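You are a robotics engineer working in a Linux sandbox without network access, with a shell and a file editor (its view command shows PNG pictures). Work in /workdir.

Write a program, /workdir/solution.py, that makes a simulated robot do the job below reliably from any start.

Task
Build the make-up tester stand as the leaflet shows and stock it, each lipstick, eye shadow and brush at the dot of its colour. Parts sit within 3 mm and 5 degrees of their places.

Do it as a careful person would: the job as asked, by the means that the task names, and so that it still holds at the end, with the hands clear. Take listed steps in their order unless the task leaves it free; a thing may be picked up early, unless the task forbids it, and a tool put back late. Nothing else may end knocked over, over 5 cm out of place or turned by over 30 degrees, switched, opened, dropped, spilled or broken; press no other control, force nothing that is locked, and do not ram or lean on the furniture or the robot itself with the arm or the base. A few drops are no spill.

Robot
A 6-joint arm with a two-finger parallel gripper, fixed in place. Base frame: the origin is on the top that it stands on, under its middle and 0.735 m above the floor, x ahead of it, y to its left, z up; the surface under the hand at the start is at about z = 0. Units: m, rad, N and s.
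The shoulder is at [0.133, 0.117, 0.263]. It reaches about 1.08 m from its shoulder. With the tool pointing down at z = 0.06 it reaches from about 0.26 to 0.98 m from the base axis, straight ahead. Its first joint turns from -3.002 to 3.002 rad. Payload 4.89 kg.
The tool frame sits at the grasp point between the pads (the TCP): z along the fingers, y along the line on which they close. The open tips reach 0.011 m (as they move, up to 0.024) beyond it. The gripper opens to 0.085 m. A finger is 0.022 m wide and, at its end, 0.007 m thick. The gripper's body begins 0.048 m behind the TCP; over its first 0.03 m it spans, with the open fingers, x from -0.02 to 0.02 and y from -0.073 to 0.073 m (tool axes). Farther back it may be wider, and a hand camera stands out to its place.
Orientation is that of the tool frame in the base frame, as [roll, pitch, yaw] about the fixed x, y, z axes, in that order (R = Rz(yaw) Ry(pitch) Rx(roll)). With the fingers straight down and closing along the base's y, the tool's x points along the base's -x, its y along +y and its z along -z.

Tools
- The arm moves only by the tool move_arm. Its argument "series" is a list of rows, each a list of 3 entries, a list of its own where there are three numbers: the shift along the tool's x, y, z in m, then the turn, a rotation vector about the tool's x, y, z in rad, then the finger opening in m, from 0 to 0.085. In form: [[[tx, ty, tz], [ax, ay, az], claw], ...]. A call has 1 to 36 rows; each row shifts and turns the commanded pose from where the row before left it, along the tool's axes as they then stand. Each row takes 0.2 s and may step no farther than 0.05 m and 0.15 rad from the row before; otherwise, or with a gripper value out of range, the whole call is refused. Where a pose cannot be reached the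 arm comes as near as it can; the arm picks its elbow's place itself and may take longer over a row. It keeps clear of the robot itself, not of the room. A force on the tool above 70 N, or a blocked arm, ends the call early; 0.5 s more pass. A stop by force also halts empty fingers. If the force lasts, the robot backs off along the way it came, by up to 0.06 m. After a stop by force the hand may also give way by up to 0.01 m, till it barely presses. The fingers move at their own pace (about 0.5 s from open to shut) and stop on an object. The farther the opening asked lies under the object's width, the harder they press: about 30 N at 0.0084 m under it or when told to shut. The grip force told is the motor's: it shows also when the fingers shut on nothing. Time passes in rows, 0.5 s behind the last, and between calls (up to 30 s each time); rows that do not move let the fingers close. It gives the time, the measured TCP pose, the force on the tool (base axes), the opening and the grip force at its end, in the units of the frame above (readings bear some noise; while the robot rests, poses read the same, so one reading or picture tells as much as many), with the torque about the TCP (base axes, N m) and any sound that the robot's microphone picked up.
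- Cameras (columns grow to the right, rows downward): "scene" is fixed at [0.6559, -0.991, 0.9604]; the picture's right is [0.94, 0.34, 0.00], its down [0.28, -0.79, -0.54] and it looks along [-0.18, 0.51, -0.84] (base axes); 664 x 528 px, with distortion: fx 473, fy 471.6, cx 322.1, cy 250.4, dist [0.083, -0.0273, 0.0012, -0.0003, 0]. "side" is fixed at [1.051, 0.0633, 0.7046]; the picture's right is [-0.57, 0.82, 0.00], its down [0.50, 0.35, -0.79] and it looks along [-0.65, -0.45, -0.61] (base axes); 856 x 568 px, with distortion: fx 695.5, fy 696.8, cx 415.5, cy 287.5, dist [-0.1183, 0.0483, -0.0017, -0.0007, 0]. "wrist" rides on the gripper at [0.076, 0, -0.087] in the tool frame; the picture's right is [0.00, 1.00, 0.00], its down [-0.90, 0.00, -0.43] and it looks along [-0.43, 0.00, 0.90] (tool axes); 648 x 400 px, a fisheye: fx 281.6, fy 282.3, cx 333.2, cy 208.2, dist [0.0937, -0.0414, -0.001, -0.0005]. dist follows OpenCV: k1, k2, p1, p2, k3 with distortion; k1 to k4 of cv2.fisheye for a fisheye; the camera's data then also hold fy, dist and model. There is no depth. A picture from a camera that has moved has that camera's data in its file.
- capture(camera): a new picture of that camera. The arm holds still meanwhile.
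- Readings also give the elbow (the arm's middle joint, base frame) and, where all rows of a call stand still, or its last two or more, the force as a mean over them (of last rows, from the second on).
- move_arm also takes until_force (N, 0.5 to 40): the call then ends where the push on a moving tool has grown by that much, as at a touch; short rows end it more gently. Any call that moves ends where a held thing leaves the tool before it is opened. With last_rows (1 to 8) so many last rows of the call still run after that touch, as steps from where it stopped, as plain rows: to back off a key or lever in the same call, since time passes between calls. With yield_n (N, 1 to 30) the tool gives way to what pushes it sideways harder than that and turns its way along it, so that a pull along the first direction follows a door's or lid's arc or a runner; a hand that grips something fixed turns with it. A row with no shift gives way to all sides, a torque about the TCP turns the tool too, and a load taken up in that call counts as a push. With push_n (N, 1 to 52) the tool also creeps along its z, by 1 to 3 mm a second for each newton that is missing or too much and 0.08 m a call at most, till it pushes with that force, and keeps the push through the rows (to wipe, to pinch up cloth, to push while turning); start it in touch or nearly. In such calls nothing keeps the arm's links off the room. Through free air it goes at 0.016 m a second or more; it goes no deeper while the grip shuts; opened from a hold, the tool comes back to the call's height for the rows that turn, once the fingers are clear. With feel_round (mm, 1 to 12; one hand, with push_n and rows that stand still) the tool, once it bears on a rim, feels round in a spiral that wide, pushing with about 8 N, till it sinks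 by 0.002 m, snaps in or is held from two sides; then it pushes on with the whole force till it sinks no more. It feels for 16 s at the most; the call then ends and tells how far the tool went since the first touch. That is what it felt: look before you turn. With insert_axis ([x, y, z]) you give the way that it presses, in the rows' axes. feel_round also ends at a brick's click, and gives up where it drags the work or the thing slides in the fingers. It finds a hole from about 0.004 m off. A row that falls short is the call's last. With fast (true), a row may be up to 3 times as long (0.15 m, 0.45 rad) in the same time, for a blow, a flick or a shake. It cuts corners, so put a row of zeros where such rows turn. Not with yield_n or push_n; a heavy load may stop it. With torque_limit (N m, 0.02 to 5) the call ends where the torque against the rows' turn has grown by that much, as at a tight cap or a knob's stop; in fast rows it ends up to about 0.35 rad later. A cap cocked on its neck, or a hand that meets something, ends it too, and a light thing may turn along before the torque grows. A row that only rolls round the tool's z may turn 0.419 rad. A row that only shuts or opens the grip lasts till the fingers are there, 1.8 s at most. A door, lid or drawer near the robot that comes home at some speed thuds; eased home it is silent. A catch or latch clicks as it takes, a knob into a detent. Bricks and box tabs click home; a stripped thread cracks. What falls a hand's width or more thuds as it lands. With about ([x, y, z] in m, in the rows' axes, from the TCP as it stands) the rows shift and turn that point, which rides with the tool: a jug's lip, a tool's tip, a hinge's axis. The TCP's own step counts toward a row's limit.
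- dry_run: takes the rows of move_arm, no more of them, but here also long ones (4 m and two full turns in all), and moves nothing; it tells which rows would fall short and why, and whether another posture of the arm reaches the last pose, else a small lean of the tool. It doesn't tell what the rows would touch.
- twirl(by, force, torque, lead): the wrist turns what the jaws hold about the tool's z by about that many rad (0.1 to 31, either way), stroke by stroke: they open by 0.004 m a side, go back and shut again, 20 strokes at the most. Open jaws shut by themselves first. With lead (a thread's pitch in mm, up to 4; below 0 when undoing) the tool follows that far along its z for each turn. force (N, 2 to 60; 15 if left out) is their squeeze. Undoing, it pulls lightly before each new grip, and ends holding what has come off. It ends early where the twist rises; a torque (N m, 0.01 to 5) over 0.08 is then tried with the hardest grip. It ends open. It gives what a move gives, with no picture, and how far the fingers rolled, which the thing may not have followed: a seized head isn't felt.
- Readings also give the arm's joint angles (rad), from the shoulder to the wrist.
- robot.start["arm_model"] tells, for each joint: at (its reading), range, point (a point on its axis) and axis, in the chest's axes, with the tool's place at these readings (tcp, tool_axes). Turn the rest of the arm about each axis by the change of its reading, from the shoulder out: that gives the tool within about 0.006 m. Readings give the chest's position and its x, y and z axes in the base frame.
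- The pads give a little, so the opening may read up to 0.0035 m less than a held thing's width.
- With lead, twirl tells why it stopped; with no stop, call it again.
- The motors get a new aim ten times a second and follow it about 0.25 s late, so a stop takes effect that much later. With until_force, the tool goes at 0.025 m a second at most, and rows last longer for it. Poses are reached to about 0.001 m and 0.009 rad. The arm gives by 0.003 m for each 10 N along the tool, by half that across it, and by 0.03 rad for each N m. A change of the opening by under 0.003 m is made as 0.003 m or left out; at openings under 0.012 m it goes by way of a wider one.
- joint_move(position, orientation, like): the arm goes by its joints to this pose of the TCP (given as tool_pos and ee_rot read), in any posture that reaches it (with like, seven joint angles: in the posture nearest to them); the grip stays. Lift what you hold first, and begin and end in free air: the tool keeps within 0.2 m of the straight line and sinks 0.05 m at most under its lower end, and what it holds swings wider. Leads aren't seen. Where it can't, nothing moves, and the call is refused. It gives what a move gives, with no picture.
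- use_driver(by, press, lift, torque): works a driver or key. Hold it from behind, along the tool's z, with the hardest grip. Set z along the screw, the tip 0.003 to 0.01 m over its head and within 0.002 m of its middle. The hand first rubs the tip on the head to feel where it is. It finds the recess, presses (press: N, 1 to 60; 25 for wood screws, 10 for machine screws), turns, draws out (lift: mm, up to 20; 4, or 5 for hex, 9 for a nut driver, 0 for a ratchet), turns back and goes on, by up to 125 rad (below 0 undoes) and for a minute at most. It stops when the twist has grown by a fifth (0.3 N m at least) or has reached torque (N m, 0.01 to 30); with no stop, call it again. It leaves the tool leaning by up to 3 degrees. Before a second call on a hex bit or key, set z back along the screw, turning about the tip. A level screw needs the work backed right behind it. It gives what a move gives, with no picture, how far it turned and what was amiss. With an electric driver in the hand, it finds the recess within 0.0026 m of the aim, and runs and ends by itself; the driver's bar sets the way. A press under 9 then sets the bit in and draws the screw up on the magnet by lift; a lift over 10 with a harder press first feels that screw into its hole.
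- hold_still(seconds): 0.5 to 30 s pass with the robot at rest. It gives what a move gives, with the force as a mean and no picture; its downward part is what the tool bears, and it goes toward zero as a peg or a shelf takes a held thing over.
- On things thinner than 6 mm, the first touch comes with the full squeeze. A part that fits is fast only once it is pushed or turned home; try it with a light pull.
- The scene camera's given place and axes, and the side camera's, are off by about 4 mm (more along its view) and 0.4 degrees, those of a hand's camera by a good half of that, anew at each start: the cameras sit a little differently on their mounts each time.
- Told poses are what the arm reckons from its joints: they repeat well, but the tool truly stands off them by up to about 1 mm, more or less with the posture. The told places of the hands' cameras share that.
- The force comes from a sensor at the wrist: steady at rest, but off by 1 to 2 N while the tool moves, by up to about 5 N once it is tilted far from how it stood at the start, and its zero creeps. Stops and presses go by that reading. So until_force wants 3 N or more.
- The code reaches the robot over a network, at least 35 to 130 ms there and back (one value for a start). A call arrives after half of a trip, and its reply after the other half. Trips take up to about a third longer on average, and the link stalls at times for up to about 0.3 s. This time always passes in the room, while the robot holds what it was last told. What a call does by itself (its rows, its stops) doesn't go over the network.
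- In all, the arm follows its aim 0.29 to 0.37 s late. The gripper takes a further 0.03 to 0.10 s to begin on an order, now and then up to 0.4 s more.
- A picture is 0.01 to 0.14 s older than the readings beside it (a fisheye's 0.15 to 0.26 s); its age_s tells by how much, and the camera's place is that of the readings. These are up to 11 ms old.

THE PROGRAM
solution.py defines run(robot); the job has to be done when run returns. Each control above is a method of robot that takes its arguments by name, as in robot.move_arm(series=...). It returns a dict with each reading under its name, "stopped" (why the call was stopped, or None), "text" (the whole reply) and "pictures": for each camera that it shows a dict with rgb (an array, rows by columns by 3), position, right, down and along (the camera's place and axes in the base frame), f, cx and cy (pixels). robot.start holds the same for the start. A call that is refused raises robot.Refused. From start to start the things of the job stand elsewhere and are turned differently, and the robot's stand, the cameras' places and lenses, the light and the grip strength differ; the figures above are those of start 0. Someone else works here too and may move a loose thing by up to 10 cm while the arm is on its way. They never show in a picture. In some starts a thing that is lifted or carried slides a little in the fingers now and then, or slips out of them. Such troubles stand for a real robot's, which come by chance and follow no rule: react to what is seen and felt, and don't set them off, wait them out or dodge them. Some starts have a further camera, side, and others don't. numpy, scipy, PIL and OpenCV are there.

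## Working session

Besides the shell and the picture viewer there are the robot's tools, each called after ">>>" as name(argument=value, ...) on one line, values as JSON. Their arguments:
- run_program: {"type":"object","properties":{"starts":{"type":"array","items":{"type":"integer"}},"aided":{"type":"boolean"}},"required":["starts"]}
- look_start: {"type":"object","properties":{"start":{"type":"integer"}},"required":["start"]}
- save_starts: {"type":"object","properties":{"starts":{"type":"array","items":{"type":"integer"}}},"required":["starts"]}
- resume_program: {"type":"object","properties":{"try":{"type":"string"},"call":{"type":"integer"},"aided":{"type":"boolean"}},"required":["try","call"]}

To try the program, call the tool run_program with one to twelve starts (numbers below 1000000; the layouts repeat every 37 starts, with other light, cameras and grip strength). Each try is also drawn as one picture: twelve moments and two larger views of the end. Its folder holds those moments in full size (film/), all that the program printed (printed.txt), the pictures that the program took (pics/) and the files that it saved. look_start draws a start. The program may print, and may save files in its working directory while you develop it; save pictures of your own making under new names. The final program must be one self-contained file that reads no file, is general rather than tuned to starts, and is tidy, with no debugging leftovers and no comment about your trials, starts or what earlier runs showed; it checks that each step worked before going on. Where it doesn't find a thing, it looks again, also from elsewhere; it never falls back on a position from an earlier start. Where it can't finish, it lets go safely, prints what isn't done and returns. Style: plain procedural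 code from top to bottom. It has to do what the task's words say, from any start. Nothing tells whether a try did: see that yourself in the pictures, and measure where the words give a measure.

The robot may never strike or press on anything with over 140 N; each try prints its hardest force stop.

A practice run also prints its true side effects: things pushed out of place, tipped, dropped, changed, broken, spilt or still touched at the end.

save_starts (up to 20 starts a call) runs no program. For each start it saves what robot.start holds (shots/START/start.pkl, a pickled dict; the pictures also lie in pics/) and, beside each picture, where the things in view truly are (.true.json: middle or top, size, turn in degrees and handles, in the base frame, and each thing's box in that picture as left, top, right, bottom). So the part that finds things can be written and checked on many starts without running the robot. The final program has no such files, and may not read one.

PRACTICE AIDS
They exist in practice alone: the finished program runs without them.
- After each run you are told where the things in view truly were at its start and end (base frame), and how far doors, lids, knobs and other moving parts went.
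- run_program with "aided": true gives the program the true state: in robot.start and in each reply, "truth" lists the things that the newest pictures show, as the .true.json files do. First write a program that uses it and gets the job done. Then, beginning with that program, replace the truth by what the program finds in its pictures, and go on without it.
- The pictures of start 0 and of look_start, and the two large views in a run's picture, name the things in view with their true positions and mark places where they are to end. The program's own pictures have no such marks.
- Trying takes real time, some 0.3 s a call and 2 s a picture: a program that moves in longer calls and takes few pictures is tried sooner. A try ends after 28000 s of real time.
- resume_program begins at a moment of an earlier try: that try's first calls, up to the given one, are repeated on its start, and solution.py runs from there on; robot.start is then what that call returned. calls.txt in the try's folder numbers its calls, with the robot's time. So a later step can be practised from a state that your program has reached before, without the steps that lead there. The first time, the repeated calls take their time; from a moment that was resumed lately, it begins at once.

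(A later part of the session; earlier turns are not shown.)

```bash
cd /workdir; cat src/g_plan.py src/h_look.py
```

```text
# ------------------------------------------------------------------ keeping clear

ACROSS, AHEAD = pose_of(axes=turn(-X * np.pi / 2)), pose_of(axes=turn(Y * np.pi / 2))
TABLE = block(4000, 4000, (-100, 0))
ROBOT_STAND = np.array([block((-125, 155), (-215, 135), (50, 104)), rod(220, (0, 60)),
                        block((-110, -40), (-200, -130), (100, 1200), 35)])
ROBOT_COLUMN = placed(upright(*SHOULDER[:2], 0), [rod(155, (100, 335))])
ARM_LINKS = [np.vstack([placed(ACROSS, [rod(126, (40, 220))]), block(104, (86, 190), (0, 425), 52)]),
             np.vstack([placed(ACROSS, [rod(126, (-60, 205))]), rod(96, (0, 392))]),
             np.vstack([placed(ACROSS, [rod(92, (-190, 0))]), placed(AHEAD, [rod(92, (-60, 100))])])]


def arm_blocks(postures):
    """For each row of joint angles: the shoulder's housing, upper arm, elbow, forearm and the wrist's two housings."""
    frames = np.array([arm_at(joints) for joints in postures])
    return np.concatenate([placed(frames[:, i], links) for i, links in enumerate(ARM_LINKS)], 1)


def standing(job, but=()):
    """The things whose places are known, without the one in the hand."""
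    return [t for t in job.things if t.pose is not None and t is not job.load and not any(t is b for b in but)]


def blocks_of(things):
    return np.vstack([NOTHING] + [placed(thing.pose, thing.shape.blocks) for thing in things])


def obstacles(job, but=()):
    return np.vstack([TABLE, ROBOT_STAND, blocks_of(standing(job, but))] + [part.holder for part in job.parts])


def room(poses, gap, world, load=NOTHING):
    """The clearance of arm, hand and load (blocks in the tool's frame) at each pose; -1 where it is out of reach."""
    joints = [joints_at(pose) for pose in poses]
    reached = [i for i, angles in enumerate(joints) if angles is not None]
    result = np.full(len(poses), -1.0)
    if reached:
        hands = placed([poses[i] for i in reached], np.vstack([hand_blocks(gap), load]))
        arms = arm_blocks([joints[i] for i in reached])
        ends = np.concatenate([hands, arms[:, 5:]], 1)
        result[reached] = np.min([clearance(hands, world), clearance(arms, world, 0.04) - 0.01,
                                  clearance(ends, arms[:, :2], 0.04) - 0.01, clearance(ends, ROBOT_COLUMN)], 0)
    return result


# ------------------------------------------------------------------ ways through the room

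def load_blocks(job):
    return NOTHING if job.load is None else placed(job.hold, job.load.shape.blocks)


def raised(pose, rise):
    """A pose this much higher, moved towards or away from the robot as far as the arm needs."""
    out = unit((pose[:3, 3] - SHOULDER) * (1, 1, 0))
    choices = (shifted(pose, Z * rise + out * d) for d in (0, -0.015, 0.015, -0.03, 0.03, -0.06, 0.06, -0.1))
    return next((choice for choice in choices if within_easy_reach(choice)), None) if rise else pose


def lowest(job, pose):
    """The height of the lowest point of the fingers and their load."""
    return bottom_of(placed(pose, np.vstack([hand_blocks(job.gap)[:2], load_blocks(job)])))


def swept(a, b):
    """The poses from a to b with all joints turning evenly."""
    first, last = joints_at(a), joints_at(b)
    count = int(max(np.abs((last - first) * (1, 1, 1, 0.5, 0.5, 0.5)).max() / 0.06, apart(a, b)[0] / 0.035)) + 1
    return [arm_at(first + (last - first) * i / count)[3] for i in range(count + 1)]


def is_clear(way, gap, world, load, margin):
    """Whether the straight lines through some poses keep a margin; where it is tight they are tried in small steps."""
    free = room(way, gap, world, load)
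    if free.min() <= margin:
        return False
    steps = []
    for a, b, least in zip(way, way[1:], np.minimum(free[:-1], free[1:])):
        stride = np.dot(apart(a, b), (1, 0.15))
        count = int(stride / max(0.004, 2 * (least - margin))) + 1
        steps += [between(a, b, i / count) for i in range(1, count)]
    return not steps or room(steps, gap, world, load).min() > margin


def ways_up(job, pose, height, world, load):
    """The clear ways from a pose to where the fingers and their load are this high, the most direct ones first."""
    out, back = unit((pose[:3, 3] - SHOULDER) * (1, 1, 0)), -pose[:3, 2]
    free, side = room([pose], job.gap, world, load)[0], np.cross(Z, out)
    asides = [0 * Z, 0.03 * back, 0.03 * out, 0.06 * back, 0.06 * out] + [d * side for d in (0.04, -0.04, 0.15, -0.15)]
    for least, aside, spread in product(sorted({min(m, free - 0.001) for m in (0.006, 0.002)})[::-1], asides, (0, 0.08)):
        corner = shifted(pose, aside)
        top = raised(shifted(corner, out * spread), max(1e-4, height - lowest(job, corner)))
        if top is not None and room([top], job.gap, world, load)[0] > 0.005:
            way = [pose] + line(pose, corner, 0.02) + line(corner, top, 0.02)
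            if free == -1 or is_clear(way, job.gap, world, load, least):
                yield [corner, top]


def route(job, start, goal):
    """A clear way between two poses: straight if they are close, else up, across and down. None if there is none."""
    world, load = obstacles(job), load_blocks(job)
    ends = room([start, goal], job.gap, world, load)
    if ends[1] < 0:
        return None
    if ends[0] > 0 and length(start[:2, 3] - goal[:2, 3]) < 0.09 and apart(start, goal)[1] < 0.6:
        if is_clear(swept(start, goal), job.gap, world, load, np.clip(0.7 * ends.min(), 0.003, 0.015)):
            return swept(start, goal)[1:]
    slid = np.vstack([load, placed(pose_of(Z * 0.022), load)])
    heights = (0.16 if job.load is None else 0.095) + np.array([0, 0.03, 0.06, 0.1, 0.15, 0.21])
    demands = (1, 0.012, slid), (1, 0.006, slid), (3, 0.006, load), (4, 0.001, load)
    for (count, margin, carried_blocks), height in product(demands, heights):
        ups, downs = (list(islice(ways_up(job, end, height, world, load), count)) for end in (start, goal))
        for up, down in product(ups, downs):
            across = swept(up[1], down[1])
            if is_clear(across, job.gap, world, carried_blocks, margin):
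                return up + across + [down[0], goal]
    return None


def travel(job, goal):
    """Take the hand to a pose by a clear way; says whether it got there."""
    for _ in range(2):
        way = route(job, job.hand, goal) if job.load is None or holds(job) else None
        if way is None or move(job, way):
            return False
        distance, angle = apart(job.hand, goal)
        if distance < 0.004 and angle < 0.03:
            return True
    return False


def effort(a, b):
    """A measure of the joints' work between two poses."""
    first, last = joints_at(a), joints_at(b)
    return 0 if first is None else np.abs((last - first) * (1, 1, 1, 0.5, 0.5, 0.5)).max()


def view_from_above(job, point, distance, others=(), heading=None, side=Z):
    """A new picture of a point from about this distance and side, from elsewhere than the other views; or None."""
    sight, poses, costs = turn(-Y * 0.2)[:, 2], [], []
    for lean in [0 * Z] + list(circle(6) * 0.3) + list(circle(6) * 0.6):
        for yaw in np.arange(12) * np.pi / 6:
            axes = turn(lean) @ turn(Z * yaw) @ DOWN
            eye = point - distance * axes @ sight
            pose = pose_of(eye - axes @ job.camera[:3, 3], axes)
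            spread = min([angle_between(eye - point, view.pose[:3, 3] - point) for view in others], default=1)
            if spread > 0.33 and lowest(job, pose) > 0.3 * distance and within_easy_reach(pose):
                poses.append(pose)
                costs.append(effort(job.hand, pose) + 3 * angle_between(eye - point, side) + length(lean)
                             + (0 if heading is None else 2 * abs(wrapped(yaw_of(pose) - heading))))
    free = room(poses, job.gap, obstacles(job), load_blocks(job))
    for i in [i for i in np.argsort(costs) if free[i] > 0.016][:5]:
        if travel(job, poses[i]):
            return snapshot(job)
    return None


def views_of(job, point, distance, count=2):
    views = []
    for _ in range(count):
        view = view_from_above(job, np.asarray(point, float), distance, views)
        views += [view] * (view is not None)
    return views


# ------------------------------------------------------------------ knowing where things are

def middle_of(thing, pose=None):
    return carried(thing.pose if pose is None else pose, thing.points.mean(0))


def is_upright(pose):
    return pose[2, 2] > 0.95


def screens_for(job, thing, views=()):
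    """What may hide a thing's edges."""
    loads = [placed(view.hand @ job.hold, job.load.shape.blocks) for view in views
             if job.load is not None and job.load is not thing and view.hand is not None]
    return np.vstack([obstacles(job, [thing])[1:]] + loads[-1:])


def along_row(job, pose):
    """A post's pose turned along the row of holders that it shares with the brushes; None if it is not in that row."""
    ways = np.array([(part.pose - pose)[:3, 3] * (1, 1, 0) for part in loose_parts(job, pose[:3, 3], 0.23)
                     if part.kind == "brush" and is_upright(part.pose)])
    if len(ways) < 2 or not is_upright(pose):
        return None
    way = unit(ways[length(ways).argmax()])
    if length(np.cross(ways, way)).max() > 0.004:
        return None
    return upright(*pose[:3, 3], yaw_of(pose) + wrapped(np.arctan2(way[1], way[0]) - yaw_of(pose), np.pi))


def measure(job, views, thing, guess):
    """Fit a thing at rest to the pictures, near a rough guess."""
    screens, pivot = screens_for(job, thing, views), thing.points.mean(0)
    lever = np.ptp(carried(guess, thing.points), axis=0)[:2].max() / 2 * (thing.period > 0 or not is_upright(guess))
    if thing.kind == "post" and along_row(job, guess) is not None:
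        guess, lever = along_row(job, guess), 0
    yaws = np.arange(-5, 5) * np.pi / 10 if thing.kind == "post" and 0 < lever < 0.02 else [0]
    starts = [nudged(guess, np.r_[np.zeros(5), yaw], np.eye(3), pivot) for yaw in yaws]
    guess = max((best_nearby(views, thing.shape, start, screens, pivot, lever) for start in starts),
                key=lambda option: option[0])[1]
    lean = 0.04 if thing.lost else 0.015 if thing.kind in HOLDERS or not is_upright(guess) else 0.003
    rise, lean = (0.005, 0.012) if thing.seat is None else (0.003, lean) if len(views) > 1 else (2e-5, 2e-4)
    freedom = [0.008, 0.008, rise, lean, lean, 0.08 if lever else 1e-4]
    return fit_shape(views, thing.shape, guess, freedom, screens, pivot=pivot, reaches=(4, 3, 2, 2))


def overlaps(job, thing, pose):
    others = [other for other in standing(job, [thing]) if not (thing is job.base and other.done)]
    return clearance(placed([pose], thing.shape.blocks), blocks_of(others))[0] < -0.005


def settle(job, thing, pose):
    """Note where a thing is. The base takes along what is built on it; a tall part off the base has a holder."""
    if thing.period == np.pi and thing.last is not None and pose[:3, 0] @ thing.last[:3, 0] < -0.7:
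        pose = pose @ upright(0, 0, 0, np.pi) if pose[:3, 2] @ thing.last[:3, 2] > 0.7 else pose
    if thing is job.base:
        pose = upright(*pose[:2, 3], 0, yaw_of(pose))
        for part in [part for part in job.parts if part.done]:
            part.pose = pose @ inverse(thing.last) @ part.pose
    if thing.kind in HOLDERS and is_upright(pose) and not (thing.done or thing.lost):
        thing.holder = placed(pose, HOLDERS[thing.kind])
    thing.pose = thing.last = pose


def guesses(job, views, thing, middle, radius, fallen):
    """The poses near a place at which the pictures may show a thing, with their scores."""
    screens = screens_for(job, thing, views)
    if not thing.looks:
        return plate_candidates(views, thing, middle, radius, screens) if len(views) > 1 and not fallen else []
    if thing.lost:
        rests, decks = thing.rests * (not fallen), blocks_of([job.base])
    else:
        rests, decks = thing.rests[1:] if fallen else thing.rests[:1], NOTHING
    return [guess for rest in rests for guess in candidates(views, thing, rest, middle, radius, screens, decks)]


def twins(a, b):
    """Whether two things differ in their colours at most."""
    return a is b or a.kind == b.kind != "brush"


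def sort_by_colour(things):
    """Deal out the places of the lipsticks, and those of the eye shadows, so that the colours agree best in all."""
    for kind in ("lipstick", "shadow"):
        group = [thing for thing in things if thing.kind == kind]
        found = [(thing.pose, thing.shades) for thing in group if thing.pose is not None]
        if found:
            costs = [[np.nansum(((shades - tones([look.colour for look in painted(thing)])) * (1, 1, 0.4)) ** 2)
                      for thing in group] for _, shades in found]
            note("costs", kind, np.array(costs))
            for thing in group:
                thing.pose = None
            for i, j in zip(*linear_sum_assignment(costs)):
                group[j].pose, group[j].shades = found[i]
                group[j].last = group[j].pose


def is_sunken(thing, pose):
    return thing.seat is not None and bottom_of(placed(pose, thing.shape.blocks)) < -0.0035


def is_convincing(thing, fit, proof):
    """Whether edges and colours show a thing well enough. That a part lies fallen takes more, unless it was lost."""
    if thing.seat is None:
        return fit.support > 0.25 and fit.share > 0.34 and proof > 0.4 * (0.7 - fit.share)
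    share = 0.44 if is_upright(fit.pose) else 0.5 if thing.lost else 0.62
    return fit.support > 0.25 and fit.share > share and proof > 0.25 and not is_sunken(thing, fit.pose)


def find_things(job, views, things, middle, radius):
    """Look for some things near a place, first upright and then fallen; those that are found get their poses."""
    missing = [thing for thing in things if thing.pose is None]
    for fallen in (False, True) if views else ():
        sightings = []
        for thing in [thing for thing in missing if thing.pose is None]:
            screens = screens_for(job, thing, views)
            for score, guess in guesses(job, views, thing, middle, radius, fallen):
                if score > 0.12 and not overlaps(job, thing, guess):
                    fit = measure(job, views, thing, guess)
                    proof = colour_proof(views, thing, fit.pose, screens)
                    note("sight", thing.name, middle_of(thing, fit.pose), fit.pose[2, 2], score, proof, fit.share, fit.support)
                    if is_convincing(thing, fit, proof):
                        sightings.append((fit.support * fit.share * proof, thing, fit.pose))
        for _, seen, pose in sorted(sightings, key=lambda sighting: -sighting[0]):
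            thing = next((t for t in [seen] + missing if t.pose is None and twins(t, seen)), None)
            if thing is not None and not overlaps(job, thing, pose):
                settle(job, thing, pose)
                shown = tones_shown(views, thing, pose, screens_for(job, thing, views))
                thing.shades = np.array([np.median(t, 0) if len(t) else np.full(3, np.nan) for t in shown])
    sort_by_colour(missing)


def find_again(job, views, thing, radius):
    """Look for a thing near where it was; says whether it was found. If not, it keeps its former pose."""
    former, thing.pose = thing.pose, None
    find_things(job, views, [thing], middle_of(thing, former), radius)
    found = thing.pose is not None
    thing.pose = thing.pose if found else former
    return found


def confirm(job, views, thing):
    """Measure a thing where it should be; says whether the pictures show it there."""
    fit = measure(job, views, thing, thing.pose)
    proof = colour_proof(views, thing, fit.pose, screens_for(job, thing, views))
    note("confirm", thing.name, (fit.pose - thing.pose)[:3, 3] * 1000, proof, fit.share, fit.support)
    if fit.share + 0.25 * proof < 0.45 or fit.support < 0.08 or proof < 0.05 or is_sunken(thing, fit.pose):
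        return False
    settle(job, thing, fit.pose)
    return True


def find_right_side(job, bar):
    """Look at a bar from its sides, and turn its pose about its length until its holes are where they show."""
    views, centre, ground = [], bar.shape.blocks[0, :3], bottom_of(blocks_of([bar]))
    for normal in [way for way in np.vstack([bar.pose[:3, 1:3].T, -bar.pose[:3, 1:3].T]) if way[2] > -0.5]:
        view = view_from_above(job, middle_of(bar), 0.24, side=normal + 0.8 * Z)
        views += [view] * (view is not None)
    poses = [nudged(bar.pose, np.r_[0, 0, 0, bar.pose[:3, 0] * i * np.pi / 2], np.eye(3), centre) for i in range(4)]
    fits = [measure(job, views, bar, shifted(pose, Z * (ground - bottom_of(placed(pose, bar.shape.blocks)))))
            for pose in poses]
    for f in fits:
        note("side", f.pose[2, :3], f.count, f.share, f.count * f.share)
    settle(job, bar, max(fits, key=lambda fit: fit.count * fit.share).pose)


def loose_parts(job, place, radius):
    return [part for part in standing(job, [job.base, job.leaflet])
            if not part.done and length((middle_of(part) - place)[:2]) < radius]


def look_over(job, place):
    """Look afresh at all the parts that stand round a place, and for those that are missing."""
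    views = views_of(job, place, 0.34, 3)
    doubted = [part for part in loose_parts(job, place, 0.22) if not confirm(job, views, part)]
    for part in doubted:
        part.pose = None
    find_things(job, views, job.parts, place, 0.24)
    for part in doubted:
        part.pose = part.last if part.pose is None else part.pose


def check_neighbours(job, views, part):
    """Look for those loose parts near a part that no longer show where they were."""
    for other in [other for other in loose_parts(job, middle_of(part), 0.2) if other is not part]:
        if colour_proof(views, other, other.pose, screens_for(job, other, views)) < 0.15:
            if measure(job, views, other, other.pose).share < 0.45:
                note("neighbour", other.name, find_again(job, views, other, 0.13))


def fixed_views(job):
    """A picture from each fixed camera that this start has."""
    names = [name for name in job.robot.start["pictures"] if name != "wrist"]
    return [make_view(job.robot.capture(camera=name)["pictures"][name]) for name in names]


def hints(job, parts):
    """Where the fixed cameras may show some parts: rows of a part, a place and a weight."""
    arm = np.vstack([arm_blocks([np.delete(job.reading["joint angles"], 2)])[0], placed(job.hand, hand_blocks(job.gap))])
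    rows = []
    for view, part in product(fixed_views(job), [part for part in parts if part.looks]):
        screens = np.vstack([arm, screens_for(job, part)])
        for rest in part.rests[:2]:
            for score, pose in candidates([view], part, rest, (0.4, 0), 0.95, screens, count=2):
                place = middle_of(part, pose)
                weight = score * np.exp(-(length(place - job.base.pose[:3, 3]) / 0.7) ** 4)
                rows += [(part, place * (1, 1, 0), weight)] * bool(weight > 0.15 and not overlaps(job, part, pose))
    return rows


def find_from_afar(job, thing):
    """Find a large thing with the fixed cameras; failing that, again with the hand elsewhere and with its camera."""
    for attempt in range(5):
        if attempt:
            goal = raised(job.hand, max(0, 0.4 - job.hand[2, 3]))
            if goal is not None and not move(job, [goal]) and attempt > 1:
                travel(job, upright(*SHOULDER[:2], 0, (0.5, -0.9, -0.5)[attempt - 2]) @ inverse(upright(*SHOULDER[:2], 0)) @ goal)
        for view in fixed_views(job) + [snapshot(job)] * (attempt > 0):
            find_things(job, [view], [thing], (0.4, 0), 0.95)
            if thing.pose is not None:
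                return
    raise RuntimeError(f"the {thing.name} was not found")


def calibrate(job):
    """Measure how the hand camera sits on its mount, from views of the base with the hand turned both ways."""
    base, matches, heading = job.base, [], None
    stations = [(0, -0.05, 0.30), (0, 0.05, 0.21), (np.pi, 0.05, 0.21), (np.pi, -0.05, 0.30)]
    for _ in range(12):
        spin, along, distance = stations[len(matches)]
        if not matches:
            swing = np.arctan2(base.pose[1, 3], base.pose[0, 3])
            heading = swing + np.pi / 2
        view = view_from_above(job, carried(base.pose, X * along), distance, heading=heading + spin)
        last, base.pose = base.pose, None
        find_things(job, [view] * (view is not None), [base], last[:3, 3], 0.2)
        if base.pose is None:
            find_from_afar(job, base)
            matches = []
        elif matches and apart(last, base.pose)[0] > 0.02:
            matches = []
        else:
            seen = measure(job, [view], base, base.pose).pose
            matches.append(match_edges(view, base.shape, seen, NOTHING, 2))
        if len(matches) == len(stations):
            break
    else:
        raise RuntimeError("the hand camera could not be measured")

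    def errors(x):
        for match in matches:
            match.view.pose = match.view.told @ pose_of(x[:3], turn(x[3:6]))
        pose = upright(x[6], x[7], 0, x[8])
        return np.concatenate([edge_errors(m, pose) * np.sqrt(m.weights) for m in matches] + [x[:3] / 0.006, x[3:6] / 0.012])

    first = np.r_[np.zeros(6), base.pose[:2, 3], yaw_of(base.pose)]
    x = least_squares(errors, least_squares(errors, first, x_scale=0.001).x, loss="cauchy", f_scale=0.4, x_scale=0.001).x
    job.mount = pose_of(x[:3], turn(x[3:6]))
    settle(job, base, upright(x[6], x[7], 0, x[8]))
    note("mount", x[:3] * 1000, np.degrees(x[3:6]), np.median(np.abs(errors(x))), np.percentile(np.abs(errors(x)), 90))


def likeliest_place(rows, visited):
    """The middle of the weightiest cluster of hints that have not been visited, or None."""
    rows = [row for row in rows if row[0].pose is None and all(length(row[1] - place) > 0.13 for place in visited)]
    if not rows:
        return None
    places, weights = np.array([row[1] for row in rows]), np.array([row[2] for row in rows]) ** 3
    near = length(places[:, None] - places) < 0.2
    cluster = near[(near @ weights).argmax()]
    return weights[cluster] @ places[cluster] / weights[cluster].sum()


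def survey(job, parts):
    """Find some parts with the hand camera: where the fixed cameras hint at them, and then all round the base."""
    for patience in (4, 14):
        missing, visited, middle = [part for part in parts if part.pose is None], [], job.base.pose[:3, 3]
        rows = hints(job, missing) if missing else []
        rows += [(part, middle_of(part, part.last) * (1, 1, 0), 2) for part in missing if part.last is not None]
        rows += [(part, middle + way, 0.01 / length(way)) for part in missing
                 for way in np.vstack([circle(6) * 0.25, circle(10) * 0.48])]
        while len(visited) < patience and likeliest_place(rows, visited) is not None:
            visited.append(likeliest_place(rows, visited))
            note("visit", visited[-1])
            look_over(job, visited[-1])
        for part in parts:
            part.lost |= part.pose is None
    sort_by_colour(parts)
```

```bash
cd /workdir; cat src/i_grip.py src/j_work.py
```

```text
# ------------------------------------------------------------------ choosing a grip

def rolls(wide, high):
    return [(X * i * np.pi / 2, high if i % 2 else wide) for i in range(4)]


# For each kind, in millimetres and best first: the pairs of faces (their turn, and the width between them),
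# the places of the pads along x and along z, and how far the thing is drawn out of and led into a seat.
GRIPS = {"leaflet": ([(0 * Z, 3), (Z * np.pi, 3)], (0, 40, -40), (290,), 10, 10),
         "riser": (rolls(30, 28), (0, 25, -25, 50, -50), (17, 20, 25), 15, 6),
         "lipstick": ([(0 * Z, 18)], (0,), (28, 32, 24), 18, 14.5),
         "shadow": ([(0 * Z, 36)], (0,), (17,), 12, 6),
         "post": ([(0 * Z, 14), (Z * np.pi / 2, 18)], (0,), (105, 120, 85, 65), 28, 18),
         "mirror": ([(0 * Z, 4)], (0, 25, -25, 50, -50), (72, 86), 30, 117),
         "header": (rolls(23, 31), (0, 20, -20, 40, -40, 58, -58, 75, -75), (14, 20, 25), 18, 11),
         "brush": ([(0 * Z, 10.3)], (0,), (66, 76, 55, 86, 44), 28, 18)}


def grips(thing):
    """The ways to hold a thing, best first: their cost, the tool's pose in the thing's frame, and the width."""
    faces, alongs, heights, _, _ = GRIPS[thing.kind]
    own, found = thing.shape.blocks, []
    tilts = np.arange(-90, 91, 7.5 if thing.kind == "brush" else 15)
    for (face, (spin, width)), x, (rank, z), depth, tilt in product(enumerate(faces), alongs, enumerate(heights),
                                                                    (9, 4, -1), tilts):
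        axes = turn(Y * np.radians(tilt)) @ DOWN
        tool = pose_of((x * MM, own[0, 1], z * MM) + axes[:, 2] * (depth * MM - tip_reach(width * MM)), axes)
        cost = 0.3 * face + abs(x) / 60 + 0.15 * rank + (9 - depth) / 10 + (tilt / 45) ** 2 + 0.1 * (tilt != 0)
        found.append((cost, pose_of(own[0, :3], turn(spin)) @ shifted(tool, -own[0, :3]), width * MM))
    hands = {w * MM: np.vstack([hand_blocks((w + 7) * MM)[:2], hand_blocks((w + 2) * MM)[2:]]) for _, w in faces}
    free = clearance(np.array([placed(tool, hands[width]) for _, tool, width in found]), own)
    return sorted([grip for grip, gap in zip(found, free) if gap > 0.002], key=lambda grip: grip[0])


def likenesses(thing):
    """The turns about its z axis that leave a thing the same."""
    return [upright(0, 0, 0, yaw) for yaw in np.arange(0, 6.28, thing.period or np.pi / 12)]


def backed(pose, distance):
    return shifted(pose, -distance * pose[:3, 2])


def stand_off(thing, pose, tool):
    """How far the hand must back off from a grip for its finger tips to be clear of the thing."""
    local = carried(inverse(tool) @ pose, thing.points)
    return 0.025 + 0.014 - local[np.abs(local[:, 0]) < 0.02, 2].min()


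def is_sensible(hand):
    """Whether the fingers point down or level, with neither of them under the other."""
    return hand[2, 2] < 0.05 and abs(hand[2, 1]) < 0.3


def best_access(job, thing, pose, tool, width, rise):
    """Of the hand poses that hold a thing at a pose with this grip, the best one: cost, likeness and opening."""
    options = [(like, pose @ like @ tool) for like in likenesses(thing)]
    options = [(like, hand) for like, hand in options if is_sensible(hand) and within_easy_reach(hand)]
    if not options:
        return None
    bottom = bottom_of(placed(pose, thing.shape.blocks))
    floor = placed(upright(*pose[:2, 3], bottom), [block(400, 400, (-20, 0))])
    ground = np.vstack([obstacles(job, [thing])] + [floor] * int(bottom < 0.01))
    options = [option for option, free in zip(options, room([o[1] for o in options], width + 0.006, ground)) if free > 0.0012]
    if not options:
        return None
    away = stand_off(thing, np.eye(4), tool)
    ways = [[hand] + [backed(hand, away * s) for s in (0.25, 0.6, 1)] + [shifted(hand, Z * rise * s) for s in (0.5, 1)]
            for _, hand in options]
    others = [t for t in standing(job, [thing, job.base]) if not (t.done and t.kind == "riser")]
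    world, choices = np.vstack([ROBOT_STAND, blocks_of(others)]), []
    for side, extra in ((0.007, 0), (0.003, 0.25)):
        free = room([p for way in ways for p in way], width + 2 * side, world).reshape(len(ways), -1).min(1)
        for (like, hand), way, gap in zip(options, ways, free):
            if gap > 0.0008:
                cost = extra + 2 * max(0, 1 - gap / 0.009) ** 2 + strain(hand) + 0.04 * effort(job.hand, hand)
                choices.append((cost, like, width + 2 * side, way))
    for cost, like, opening, way in sorted(choices, key=lambda choice: choice[0]):
        if room(way, opening, ground).min() > 0.0008:
            return cost, like, opening
    return None


def strain(pose):
    """A cost that grows as the joints near their limits."""
    joints = joints_at(pose)
    return (np.maximum(0, 1 - np.minimum(joints - JOINT_LOW, JOINT_HIGH - joints) / 0.4) ** 2).sum() * 0.5


def plan_carry(job, thing, target, lead_in):
    """The best grip with which a thing can be both taken and set down at a target pose, or None."""
    best, likes = None, likenesses(thing)
    for cost, tool, width in grips(thing):
        if best is not None and cost > best.cost - 0.15:
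            break
        if not all(any(is_sensible(pose @ like @ tool) for like in likes) for pose in (thing.pose, target)):
            continue
        take = best_access(job, thing, thing.pose, tool, width, GRIPS[thing.kind][3] * MM)
        put = take and best_access(job, thing, target, tool, width, lead_in + 0.012)
        if put:
            cost += take[0] + put[0] + sum(apart(tool, failed)[1] < 0.1 for failed in thing.failed_grips)
            if best is None or cost < best.cost:
                best = SimpleNamespace(cost=cost, grip=tool, tool=take[1] @ tool, width=width, opening=take[2],
                                       target=target, spin=put[1] @ inverse(take[1]), release=put[2], direct=False)
    return best


# ------------------------------------------------------------------ taking a part

def seat_of(job, part):
    """Where a part belongs, given how the things that are to hold it stand."""
    pose = job.base.pose @ part.seat
    if part.kind == "lipstick":
        holes = carried(job.riser.pose, np.outer(RISER_HOLES, X * MM))
        pose[:2, 3] = holes[length(holes - pose[:3, 3]).argmin(), :2]
    if part.kind in ("mirror", "header"):
        left, right = (carried(post.pose, Z * 0.13) for post in job.posts)
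        pose = upright(*(left + right)[:2] / 2, pose[2, 3], np.arctan2(right[1] - left[1], right[0] - left[0]))
    return pose


def depth_of(part):
    return GRIPS[part.kind][4] * MM


def side_view(job, pose, point):
    """A picture of a point with the hand turned as at a pose, but from another side than from there; or None."""
    ahead = length(point - carried(pose, job.camera[:3, 3]))
    places = [pose @ pose_of((x * (ahead + back), y * (ahead + back), -back)) for back in (0.03, 0.06, 0.09, 0.13)
              for x, y in ((-0.3, 0.4), (-0.3, -0.4), (0, 0.5), (0, -0.5), (-0.5, 0))]
    free = room(places, job.gap, obstacles(job), load_blocks(job))
    for place in [place for place, gap in zip(places, free) if gap > 0.012 and within_easy_reach(place)][:4]:
        if travel(job, place):
            return snapshot(job)
    return view_from_above(job, point, 0.26)


def plan_detour(job, part):
    """A plan to set a part down where one has been taken from, so that it can go from there to its seat; or None.

    It is turned on the table; a bar that lies on its side is stood on its end.
    """
    pose, world, tried = part.pose, obstacles(job, [part])[1:], 0
    rest = part.rests[2] if part.kind in BARS and not is_upright(pose) else pose
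    rest = shifted(rest, -middle_of(part, rest) * (1, 1, 0) - Z * bottom_of(placed(rest, part.shape.blocks)))
    targets = np.array([upright(*place[:2], 0.004, yaw) @ rest for place in job.vacated
                        for yaw in np.arange(0, 6.28, np.pi / 3)]).reshape(-1, 4, 4)
    free = clearance(placed(targets, part.shape.blocks), world, 0.06)
    for target in targets[np.argsort(-free, kind="stable")][:min(12, (free > 0.02).sum())]:
        part.pose = target
        onward = plan_carry(job, part, seat_of(job, part), depth_of(part))
        part.pose = pose
        plan = onward and plan_carry(job, part, target, 0)
        tried += onward is not None
        if plan or tried == 3:
            return plan
    return None


def choose_plan(job, part):
    """The plan to carry a part to its seat, or else to a better place to take it from; or None."""
    plan = plan_carry(job, part, seat_of(job, part), depth_of(part))
    if plan is not None:
        plan.direct = True
    elif part.kind not in HOLDERS or not is_upright(part.pose):
        plan = plan_detour(job, part)
        note("detour", plan is not None)
    return plan


def come_near(job, part):
    """Bring the open hand to just before a part and measure the part from there. Returns the plan, or None."""
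    views = []
    for _ in range(4):
        plan, expected = choose_plan(job, part), middle_of(part)
        if plan is None:
            note("no plan")
            part.pose = None
            return None
        start = backed(part.pose @ plan.tool, stand_off(part, np.eye(4), plan.tool))
        job.gap = plan.opening if views else max(plan.opening, 0.05)
        if views and not travel(job, start):
            note("no way")
            part.failed_grips.append(plan.grip)
            return None
        views = views[:1] + [snapshot(job) if views else side_view(job, start, expected)]
        if views[-1] is None or not confirm(job, views[-1:], part) or len(views) > 1 and not confirm(job, views, part):
            part.pose = None
            return None
        check_neighbours(job, views[-1:], part)
        if len(views) > 1 and length(middle_of(part) - expected) < 0.004:
            note("plan", part.name, plan.cost, np.degrees(angle_between(plan.tool[:3, 2], -Z)), plan.tool[:3, 3] * 1000, plan.opening, "at", part.pose[:3, 3] * 1000, part.pose[:2, 2])
            return plan
    return None


def take(job, part, plan):
    """Close in on a part, grip it and lift it clear; says whether it is in the hand."""
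    grip, start = part.pose @ plan.tool, job.hand
    move(job, [backed(grip, stand_off(part, np.eye(4), plan.tool))])
    unloaded = job.reading["wrist_force"][2]
    stop = move(job, [backed(grip, 0.004)], until_force=5) or move(job, [grip], until_force=5)
    if not stop:
        move(job, gap=plan.width - SQUEEZE, rest=4)
    note("grip", stop, (inverse(grip) @ job.hand)[:3, 3] * 1000, job.reading["finger_gap"], job.reading["grasp_force"], job.reading["wrist_force"])
    if not stop and holds(job) and -0.0045 < job.reading["finger_gap"] - plan.width < 0.0025:
        hold, grip = inverse(job.hand) @ part.pose, job.hand
        job.load, job.hold = part, shifted(hold, -Y * carried(hold, plan.tool[:3, 3])[1])
        way_out = part.pose[:3, 2] if is_upright(part.pose) else Z
        move(job, [shifted(grip, way_out * GRIPS[part.kind][3] * MM)], step=0.008, rest=3)
        note("lifted", job.reading["finger_gap"], job.reading["wrist_force"][2] - unloaded)
        if holds(job) and unloaded - job.reading["wrist_force"][2] < 3.2:
            job.vacated += [middle_of(part)] * (part.kind not in HOLDERS)
            return True
        if holds(job):
            move(job, [grip], until_force=10)
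        else:
            start = shifted(job.hand, Z * 0.01)
        job.load = None
    move(job, gap=max(plan.opening, job.reading["finger_gap"] + 0.006 * holds(job)), rest=3)
    move(job, [start], step=0.015)
    part.pose, part.lost = None, True
    part.failed_grips.append(plan.grip)
    return False


# ------------------------------------------------------------------ setting a part in its place

SEARCH = np.vstack([np.zeros((2, 3)), circle(4) * 0.0015, circle(6) * 0.003])


def measure_hold(job, view, hold):
    """Measure how the part sits in the fingers, near the expected hold; it may have turned between the pads."""
    part, across = job.load, job.hand[:3, 1]
    job.hold = hold
    if part.kind != "mirror":
        axes = np.array([unit(np.cross(across, Z)), across, Z]).T
        kept, turned = (fit_shape([view], part.shape, job.hand @ hold, [0.001, 0.001, 1e-4, 0.004, swing, 0.004],
                                  axes=axes, pivot=inverse(hold)[:3, 3], reaches=reaches)
                        for swing, reaches in ((0.004, (6, 4, 3, 2, 2)), (0.08, (24, 16, 10, 6, 4, 3, 2, 2))))
        for f in (kept, turned):
            note("hold", (f.pose - job.hand @ hold)[:3, 3] @ axes * 1000, np.degrees(turn_of(f.pose[:3, :3] @ (job.hand @ hold)[:3, :3].T) @ axes), f.share, f.support)
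        job.hold = inverse(job.hand) @ (turned if turned.share > max(kept.share + 0.2, 0.55) else kept).pose


def measure_hosts(job, views, part):
    """Measure the base and whatever else is to hold a part; says whether the base is where it was."""
    hosts = [job.base] + {"lipstick": [job.riser], "mirror": job.posts, "header": job.posts}.get(part.kind, [])
    for host in hosts:
        screens = screens_for(job, host, views)
        lean, shift = (0.02, 0.0005) if host.kind == "post" else (1e-4, 0.003)
        fit = fit_shape(views, host.shape, host.pose, [shift, shift, 1e-4, lean, lean, 0.015], screens,
                        reaches=(8, 5, 3, 2, 2))
        note("host", host.name, (fit.pose - host.pose)[:3, 3] * 1000, np.degrees(turn_of(fit.pose[:3, :3] @ host.pose[:3, :3].T)), fit.share, fit.support)
        if fit.share > 0.35:
            settle(job, host, fit.pose)
        elif host is job.base and (fit.share > 0 or part.kind != "lipstick"):
            return False
    return True


def find_base(job):
    for distance in (0.36, 0.45):
        if find_again(job, views_of(job, job.base.pose[:3, 3], distance), job.base, 0.15):
            return
    job.base.pose = None
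    find_from_afar(job, job.base)


def held_over(job, seat, height):
    """The hand's pose at which the part in it is this high over a seat."""
    return shifted(seat, Z * height) @ inverse(job.hold)


def height_over(job, seat):
    return (job.hand @ job.hold)[2, 3] - seat[2, 3]


def carry_over(job, seat, height):
    """Carry the part to over a place, if there is room high enough for it to have slid down in the fingers."""
    goals = (held_over(job, seat, height + spare) for spare in (0.032, 0.022, 0.012))
    return any(within_easy_reach(goal) and travel(job, goal) for goal in goals)


def aim(job, part, plan, hold):
    """Carry the part over its seat and measure both from there; returns the seat, or None."""
    for _ in range(3):
        seat, views = seat_of(job, part) @ plan.spin, []
        for side in (-1, 1) if part.kind in ("mirror", "header") else ():
            if travel(job, held_over(job, seat, depth_of(part) + 0.014) @ pose_of((-0.09, side * 0.045, -0.05))):
                views.append(snapshot(job))
        if not carry_over(job, seat, depth_of(part)):
            return None
        view = snapshot(job)
        measure_hold(job, view, hold)
        if measure_hosts(job, views or [view], part):
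            return seat_of(job, part) @ plan.spin
        find_base(job)
    return None


def lower(job, seat, force):
    """Lower the part towards a seat until it bears; returns how far it is still above the seat."""
    stop = move(job, [held_over(job, seat, -0.008)], until_force=force)
    note("touch", force, bool(stop), (inverse(seat) @ job.hand @ job.hold)[:3, 3] * 1000, job.reading["wrist_force"], job.reading["ft_torque"])
    return height_over(job, seat)


def lead_in(job, seat, depth):
    """Lower the part into a seat, with a firmer push once it is past the rim; returns how far it is still above it."""
    if not move(job, [held_over(job, seat, depth + 0.008)], until_force=4):
        move(job, [held_over(job, seat, depth + 0.004)], until_force=4)
    left = height_over(job, seat) if job.reading["stopped"] else lower(job, seat, 4)
    if 0.0015 < left < depth - 0.0012:
        left = lower(job, shifted(job.hand @ job.hold, -Z * left), 12)
    return left


def feel_slide(job, seat, depth):
    """Set the part on the rim beside its seat and lift it again; returns how far it has slid down in the fingers."""
    sides = [shifted(seat, job.hand[:3, 1] * (way, way, 0)) for way in (0.0055, -0.0055)]
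    free = room([held_over(job, side, depth) for side in sides], job.reading["finger_gap"], obstacles(job))
    move(job, [held_over(job, sides[free.argmax()], height_over(job, seat))])
    slide = lower(job, sides[free.argmax()], 4) - depth + 0.0007
    move(job, [shifted(job.hand, Z * 0.01)], step=0.008)
    note("slide", slide * 1000)
    return slide if abs(slide) > 0.002 else 0


def insert(job, part, plan):
    """Lead the part into its seat, trying round about if it meets the rim; says whether it is down on the floor."""
    depth, hold = depth_of(part), job.hold
    seat = aim(job, part, plan, hold)
    for offset in SEARCH:
        if seat is None or not holds(job):
            return False
        left = lead_in(job, shifted(seat, offset), depth)
        if -0.004 < left < min(depth - 0.0025, 0.004) and holds(job):
            return True
        move(job, [shifted(job.hand, Z * max(0.006, np.clip(left, 0, 0.035) + depth + 0.005 - left))], step=0.008)
        slide = feel_slide(job, seat, depth) if holds(job) else 0
        hold = shifted(hold, -slide * job.hand[2, :3])
        view = snapshot(job)
        measure_hold(job, view, hold)
        seat = seat_of(job, part) @ plan.spin if measure_hosts(job, [view], part) else aim(job, part, plan, hold)
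    return False


def let_go(job, opening):
    """Open the fingers a little and draw them back from the part."""
    part = job.load
    settle(job, part, job.hand @ job.hold)
    away = stand_off(part, part.pose, job.hand)
    move(job, gap=opening, rest=4)
    job.load = None
    move(job, [backed(job.hand, away)], step=0.012)


def note_drop(job):
    """The part has left the fingers: it is to be looked for under the hand."""
    part, job.load = job.load, None
    part.last, part.pose, part.lost = job.hand @ job.hold, None, True
    note("DROP", part.name, part.last[:3, 3])
    move(job, [shifted(job.hand, Z * 0.02)])


def set_down(job, place, opening):
    """Set the part in the hand down at a place, or else where it is."""
    depth = GRIPS[job.load.kind][3] * MM - 0.01
    if not carry_over(job, place, depth):
        place = shifted(job.hand @ job.hold, -Z * lowest(job, job.hand))
    if holds(job):
        lead_in(job, place, depth)
        let_go(job, opening)
    else:
        note_drop(job)


# ------------------------------------------------------------------ checking a step

def fit_in_seat(job, views, part, pose):
    """Fit a part that is near a pose in its seat. A brush's glossy handle mirrors the base, so it is left out."""
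    screens = np.vstack([screens_for(job, part)] + [placed(pose, [rod(12, (0, 76))])] * (part.kind == "brush"))
    fit = fit_shape(views, part.shape, pose, [0.001, 0.001, 0.002, 0.01, 0.01, 0.01 if part.period else 1e-4], screens,
                    reaches=(4, 3, 2, 2))
    fit.proof = colour_proof(views, part, fit.pose, screens)
    fit.score = (fit.share + 0.25 * fit.proof) * (fit.support > 0.08)
    return fit


def sits(job, views, part):
    """Whether the pictures show a part down in its seat; if so, that is noted."""
    seat = seat_of(job, part)
    fit = fit_in_seat(job, views, part, seat)
    off, tilt = middle_of(part, fit.pose) - middle_of(part, seat), apart(seat, fit.pose)[1]
    note("sits?", part.name, off * 1000, np.degrees(tilt), fit.proof, fit.share, fit.support)
    part.seen = fit.score > 0.5 and np.abs(off).max() < 0.0025 and tilt < 0.06
    if part.seen:
        settle(job, part, seat)
    return part.seen


def leans(job, views, part):
    """Whether the pictures show a brush leaning on the rim of its hole; if so, its pose is noted."""
    poses = [seat_of(job, part) @ pose_of(axes=turn(way * 0.07)) for way in circle(10)]
    fit = max((fit_in_seat(job, views, part, pose) for pose in poses), key=lambda fit: fit.score)
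    note("leans?", part.name, fit.pose[:3, 2], fit.score)
    if fit.score > 0.55:
        settle(job, part, fit.pose)
    return fit.score > 0.55


def check_seat(job, part, views):
    """Look whether a part that was felt to be home sits in its seat; if it is seen elsewhere, it is no longer done."""
    for distance in (None, 0.22, 0.28):
        views = views_of(job, middle_of(part), distance) if distance else views
        if not measure_hosts(job, views, part):
            find_base(job)
        if sits(job, views, part):
            return True
    seat, part.done, part.lost = seat_of(job, part), False, True
    if not (part.kind == "brush" and leans(job, views, part) or confirm(job, views, part)):
        part.pose = None
        look_over(job, seat[:3, 3])
    if part.pose is None or length(middle_of(part) - middle_of(part, seat)) < 0.0025 and is_upright(part.pose):
        note("unseen", part.name, part.pose is None)
        part.done = True
        settle(job, part, seat)
    return part.done


def put_in(job, part):
    """Find a part, take it, set it in its seat and look at it there; it is tried again if any of this fails."""
    for _ in range(6):
        if part.pose is None:
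            survey(job, [part])
            if part.pose is not None and part.kind in BARS and part.lost:
                find_right_side(job, part)
        if part.done or part.pose is None:
            return
        plan = come_near(job, part)
        if plan is None or not take(job, part, plan):
            continue
        if plan.direct and insert(job, part, plan):
            part.done = True
            let_go(job, plan.release)
            views = [snapshot(job), side_view(job, job.hand, middle_of(part))]
            check_seat(job, part, [view for view in views if view is not None])
        elif not holds(job):
            note_drop(job)
        elif plan.direct:
            part.failed_grips.append(plan.grip)
            set_down(job, part.last, plan.opening)
        else:
            set_down(job, plan.target @ plan.spin, plan.release)
```

```bash
cd /workdir; cat src/k_leaflet.py src/y_start.py src/z_run.py; cat dev/why.py; cat /tmp/h8.py; cat dev/ps.py
```

```text
# ------------------------------------------------------------------ the leaflet

def in_shoulders_way(job, pose, margin=0.025):
    sweep = arm_blocks([(swing, 0, 1, 1, 1, 0) for swing in np.arange(-2.4, 1.1, 0.1)])[:, :2]
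    return clearance(sweep, placed(pose, job.leaflet.shape.blocks)).min() < margin


def look_at_leaflet(job):
    """Measure the leaflet with the hand camera; returns the views."""
    leaflet = job.leaflet
    for _ in range(3):
        views, last, leaflet.pose = views_of(job, carried(leaflet.pose, (0.1, 0, 0.12)), 0.4), leaflet.pose, None
        find_things(job, views, [leaflet], middle_of(leaflet, last), 0.3)
        if leaflet.pose is not None:
            return views
        find_from_afar(job, leaflet)
    return []


def slide_leaflet(job, choose_target):
    """Take the leaflet by its upper edge and move it, just off the table, to the pose that a function picks."""
    leaflet = job.leaflet
    for _ in range(4):
        views = look_at_leaflet(job)
        target = choose_target(job, views)
        if target is None or apart(target, leaflet.pose)[0] < 0.012:
            return
        plan = plan_carry(job, leaflet, target, 0)
        if plan is None:
            return
        grip, goal = leaflet.pose @ plan.tool, target @ plan.tool
        away, opening = stand_off(leaflet, leaflet.pose, grip), 0.03
        job.gap = opening
        if not travel(job, backed(grip, away)):
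            return
        if not move(job, [grip], until_force=5):
            move(job, gap=0, rest=4)
            note("leaflet gap", job.reading["finger_gap"], job.reading["wrist_force"])
            if job.reading["finger_gap"] > 0.0004:
                goal = shifted(job.hand, goal[:3, 3] - grip[:3, 3])
                stop = move(job, [shifted(job.hand, Z * 0.006), shifted(goal, Z * 0.006)], step=0.012)
                note("carried", stop, job.reading["wrist_force"], job.reading["finger_gap"])
                move(job, [shifted(job.hand, -Z * 0.006)], step=0.003)
                leaflet.pose = job.hand @ inverse(plan.tool)
        move(job, gap=opening, rest=3)
        move(job, [backed(job.hand, away)], step=0.02)


def place_aside(job, views):
    """The nearest free pose along the table at which the leaflet is out of the shoulder's sweep."""
    leaflet, pose = job.leaflet, job.leaflet.pose
    if not in_shoulders_way(job, pose, 0.018):
        return None
    along = pose[:3, 0] * np.sign(pose[:3, 0] @ (pose[:3, 3] - SHOULDER))
    back = unit(pose[:3, 1] * (1, 1, 0))
    small = [part for part in job.parts if part.kind in ("lipstick", "shadow") and part.pose is None]
    find_things(job, views[:1], small, pose[:3, 3] + 0.3 * along, 0.15)
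    world, choices = np.vstack([ROBOT_STAND, blocks_of(standing(job, [leaflet]))]), []
    for slant in (0.45, 0.8, 1.2, 0.2):
        way = [shifted(pose, (along + slant * back) * d) for d in np.arange(0.02, 0.26, 0.01)]
        last = next((i for i, station in enumerate(way) if not in_shoulders_way(job, station)), len(way) - 1)
        free = clearance(placed(way[:last + 1], leaflet.shape.blocks), world, 0.025)
        choices.append((4 * min(free.min(), 0.008) + free[-1], way[last]))
    for part in small:
        part.pose = None
    return max(choices, key=lambda choice: choice[0])[1]


def place_back(job, _):
    """The free pose that is nearest to where the leaflet stood."""
    back = unit(job.leaflet_home[:3, 1] * (1, 1, 0))
    choices = [shifted(job.leaflet_home, back * d) for d in (0.012, 0.02, 0.03, 0.04)]
    free = clearance(placed(choices, job.leaflet.shape.blocks), blocks_of(standing(job, [job.leaflet])), 0.005)
    return choices[free.argmax()]


# ------------------------------------------------------------------ the job

def start_job(robot):
    job = SimpleNamespace(robot=robot, gap=OPEN, mount=np.eye(4), load=None, hold=None,
                          leaflet=make_leaflet(), base=make_base(), parts=make_parts(), leaflet_home=None,
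                          vacated=[])
    job.riser, job.posts = job.parts[0], [part for part in job.parts if part.kind == "post"]
    job.things = [job.leaflet, job.base] + job.parts
    note_reading(job, robot.start)
    job.camera = inverse(job.hand) @ make_view(robot.start["pictures"]["wrist"]).told
    return job


def prepare(job):
    """Find the large things, make room for the arm, measure the camera and find the parts."""
    find_from_afar(job, job.leaflet)
    find_from_afar(job, job.base)
    if in_shoulders_way(job, job.leaflet.pose):
        job.leaflet_home = job.leaflet.pose
        slide_leaflet(job, place_aside)
        note("leaflet", job.leaflet_home[:3, 3], job.leaflet.pose[:3, 3])
    calibrate(job)
    survey(job, job.parts)


def order_cost(job, parts):
    """How awkward the grips are if some parts are put in in this order."""
    poses, total = [part.pose for part in parts], 0
    for part in [part for part in parts if part.pose is not None]:
        plan = plan_carry(job, part, seat_of(job, part), depth_of(part))
        total += 100 if plan is None else plan.cost ** 2
        part.pose = seat_of(job, part)
    for part, pose in zip(parts, poses):
        part.pose = pose
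    return total


def best_order(job, parts):
    """The order of the parts of one step in which they are least in each other's way."""
    return min(permutations(parts), key=lambda order: order_cost(job, order)) if 1 < len(parts) < 4 else parts


def build(job):
    """Do the leaflet's steps in their order, then look over the whole stand and mend what is amiss."""
    for _ in range(3):
        for _, step in groupby(job.parts, lambda part: part.kind):
            parts = list(step)
            for _ in range(2):
                for part in best_order(job, [part for part in parts if not part.done]):
                    note("=====", part.name)
                    put_in(job, part)
            if not all(part.done for part in parts):
                raise RuntimeError("a step of the leaflet could not be finished")
        note("===== inspection")
        views = views_of(job, carried(job.base.pose, Z * 0.05), 0.33, 3)
        measure_hosts(job, views, job.riser)
        uppermost = [part for part in job.parts if part.kind not in ("riser", "post", "mirror")]
        if all([sits(job, views, part) or check_seat(job, part, views) for part in uppermost]):
            return


def tidy_up(job):
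    """Set down what is still in the hand, return the leaflet and lift the hand clear."""
    if job.load is not None:
        set_down(job, job.load.last, job.reading["finger_gap"] + 0.012)
    if job.leaflet_home is not None:
        slide_leaflet(job, place_back)
    clear = raised(job.hand, max(0, 0.22 - lowest(job, job.hand)))
    if clear is not None:
        travel(job, clear)


def run(robot):
    job = start_job(robot)
    for steps in ((prepare, build), (tidy_up,)):
        try:
            for step in steps:
                step(job)
        except (RuntimeError, robot.Refused) as trouble:
            print("Stopped:", trouble)
    left = [part.name for part in job.parts if not part.done]
    unseen = [part.name for part in job.parts if part.done and not part.seen]
    print("Not done: " + ", ".join(left) if left else "The stand is built and stocked.")
    if unseen:
        print("Felt to be home, but not seen there: " + ", ".join(unseen))
from data import *
def why(job,pose,gap,but=(),load=NOTHING):
    j=joints_at(pose)
    if j is None: return 'unreach'
    hands=placed([pose],np.vstack([hand_blocks(gap),load])); arms=arm_blocks([j]); ends=np.concatenate([hands,arms[:,5:]],1)
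    d={'easy':-1 if not within_easy_reach(pose) else 1,'self':clearance(ends,arms[:,:2],.04)[0]-.01,'col':clearance(ends,ROBOT_COLUMN)[0]}
    for n,b in [('table',TABLE[None]),('stand',ROBOT_STAND)]+[(t.name,blocks_of([t])) for t in standing(job,but)]+[('H'+t.name,t.holder) for t in job.parts if len(t.holder)]:
        d['h-'+n]=clearance(hands,b)[0]; d['a-'+n]=clearance(arms,b,.04)[0]-.01
    return {k:round(v*1000,1) for k,v in d.items() if v<float(os.environ.get("LIM",.003))}
def state(run,name,i=-1):
    job,D,V=load(run); e=D['log'][i]
    for t in job.things: t.pose=e['poses'][t.name]; t.last=t.pose; t.done=t.name in e['done'] and t.name!=name
    for t in job.parts: t.holder=e['holders'][t.name]
    job.hand=e['hand']; t=[x for x in job.things if x.name==name][0]
    if t.pose is None: t.pose=[x['poses'][name] for x in D['log'] if x['poses'][name] is not None][-1]
    return job,t
if __name__=='__main__':
    job,t=state(sys.argv[1],sys.argv[2],int(sys.argv[3])); seen=set()
    for cost,tool,w in grips(t):
        tilt=round(np.degrees(np.arctan2(tool[0,2],-tool[2,2])))
        if tilt in seen or not 0<=tilt<=45: continue
        seen.add(tilt)
        for nm,p in(('take',t.pose),('put',seat_of(job,t))): print(tilt,nm,[why(job,p@l@tool,w+.006,[t]) for l in likenesses(t)])
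import sys; sys.path.insert(0,'/workdir/dev')
from why import *
job,t=state('014_start53','blush brush',98)
for tt in job.parts: print(tt.kind,len(grips(tt)),end='; ') if tt.name in('riser','beige lipstick','blue eye shadow','left post','mirror','header') or tt.kind=='brush' else 0
t0=time.time(); p=plan_carry(job,t,seat_of(job,t),depth_of(t)); print(time.time()-t0,p and (p.cost,p.grip[:3,3],np.degrees(angle_between(p.grip[:3,2],-Z))))
job,t=state('014_start39','header',99); t.pose=shifted(t.pose@t.rests[1],Z*.007+t.pose[:3,1]*.015); job.vacated=[np.array([.471,-.814,0]),np.array([.34,-.19,0]),np.array([.486,-.136,0]),np.array([.386,-.289,0])]
print(middle_of(t),bottom_of(blocks_of([t])))
t0=time.time(); p=choose_plan(job,t); print(time.time()-t0,p and (p.cost,p.direct,p.grip.round(3),p.target.round(3)))
# offline planning check on all layouts with true poses
from why import *
import multiprocessing as mp
def setup(s,seed=0):
    rng=np.random.default_rng(s*100+seed); job=start_job(Fake(s,L)); T=truth(s); c=lambda t:np.array(t.get('middle') or t.get('centre'))
    yaw=lambda t:np.radians(t.get('yaw',t.get('turn',0)))
    f=f'/tmp/leaf{s}.pkl'
    if not os.path.exists(f): find_from_afar(job,job.leaflet); pickle.dump(job.leaflet.pose,open(f,'wb'))
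    job.leaflet.pose=pickle.load(open(f,'rb'))
    b=T['tester stand base']; settle(job,job.base,upright(*c(b)[:2],0,yaw(b)))
    B=np.array([c(T[n+' brush']) for n in('eye','bronzer','blush')]); u=unit((B[2]-B[0])*(1,1,0)); ry=np.arctan2(u[1],u[0]); fr=upright(*B[1,:2],.004,ry)
    for t in job.parts:
        n={'riser':'lipstick riser'}.get(t.name,t.name)
        if n in T:
            m=c(T[n]); p=upright(*m[:2],max(0,m[2]-t.points[:,2].max()/2),yaw(T[n]) if t.period else 0)
            if t.kind=='lipstick' and m[2]<.02: p=upright(m[0]-.035,m[1],0,0)@t.rests[1]
        else: p=fr@upright(*np.array({'left post':(-105,0),'right post':(-155,0),'mirror':(-49.5,58),'header':(-54,-63)}[n])*MM,0)
        if seed: p=shifted(p,rng.normal(0,.001,3)*(1,1,.5))
        settle(job,t,p)
    if in_shoulders_way(job,job.leaflet.pose):
        p=place_aside(job,[]); job.leaflet.pose=p if p is not None else job.leaflet.pose
    return job
def step(job,t):
    plan=plan_carry(job,t,seat_of(job,t),depth_of(t))
    if plan is None: return 'NOPLAN'
    start=backed(t.pose@plan.tool,stand_off(t,np.eye(4),plan.tool)); job.gap=max(plan.opening,.05); msg=''
    if side_view(job,start,middle_of(t)) is None: msg+='noside '
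    job.gap=plan.opening
    if not travel(job,start): return 'NOWAY-take'
    g=t.pose@plan.tool; move(job,[g,shifted(g,Z*GRIPS[t.kind][3]*MM)],gap=plan.width-.009); job.load,job.hold=t,inverse(plan.tool)
    seat=seat_of(job,t)@plan.spin
    L['holds']=lambda job:True
    if not carry_over(job,seat,depth_of(t)): job.load=None; return 'NOWAY-put'
    if height_over(job,seat)<depth_of(t)+.03: msg+='low '
    move(job,[held_over(job,seat,0)]); t.done=True; let_go(job,plan.release)
    if side_view(job,job.hand,middle_of(t)) is None: msg+='noside2 '
    return msg+(f'{plan.cost:.1f}' if plan.cost>2 else '')
def one(s):
    t0=time.time(); L['snapshot']=lambda job:True; job=setup(s,int(os.environ.get('SEED',0))); out=[]
    def P():
        for k in dict.fromkeys(t.kind for t in job.parts):
            g=[t for t in job.parts if t.kind==k]
            yield from best_order(job,g) if k in os.environ.get('KINDS',k) else g
    for t in P():
        if t.kind not in os.environ.get('KINDS',t.kind): r='skip'
        else:
            r=step(job,t)
            if r: out.append(t.name+':'+r)
        if not t.done: t.done=True; settle(job,t,seat_of(job,t)); job.hand=job.robot.H=hand_pose(job.robot.start)
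    return s,round(time.time()-t0),out
if __name__=='__main__':
    for s,t,o in mp.Pool(2).imap(one,[int(a) for a in sys.argv[1:]] or range(37)):
        if o: print(s,f'{t}s',*o,flush=True)
```

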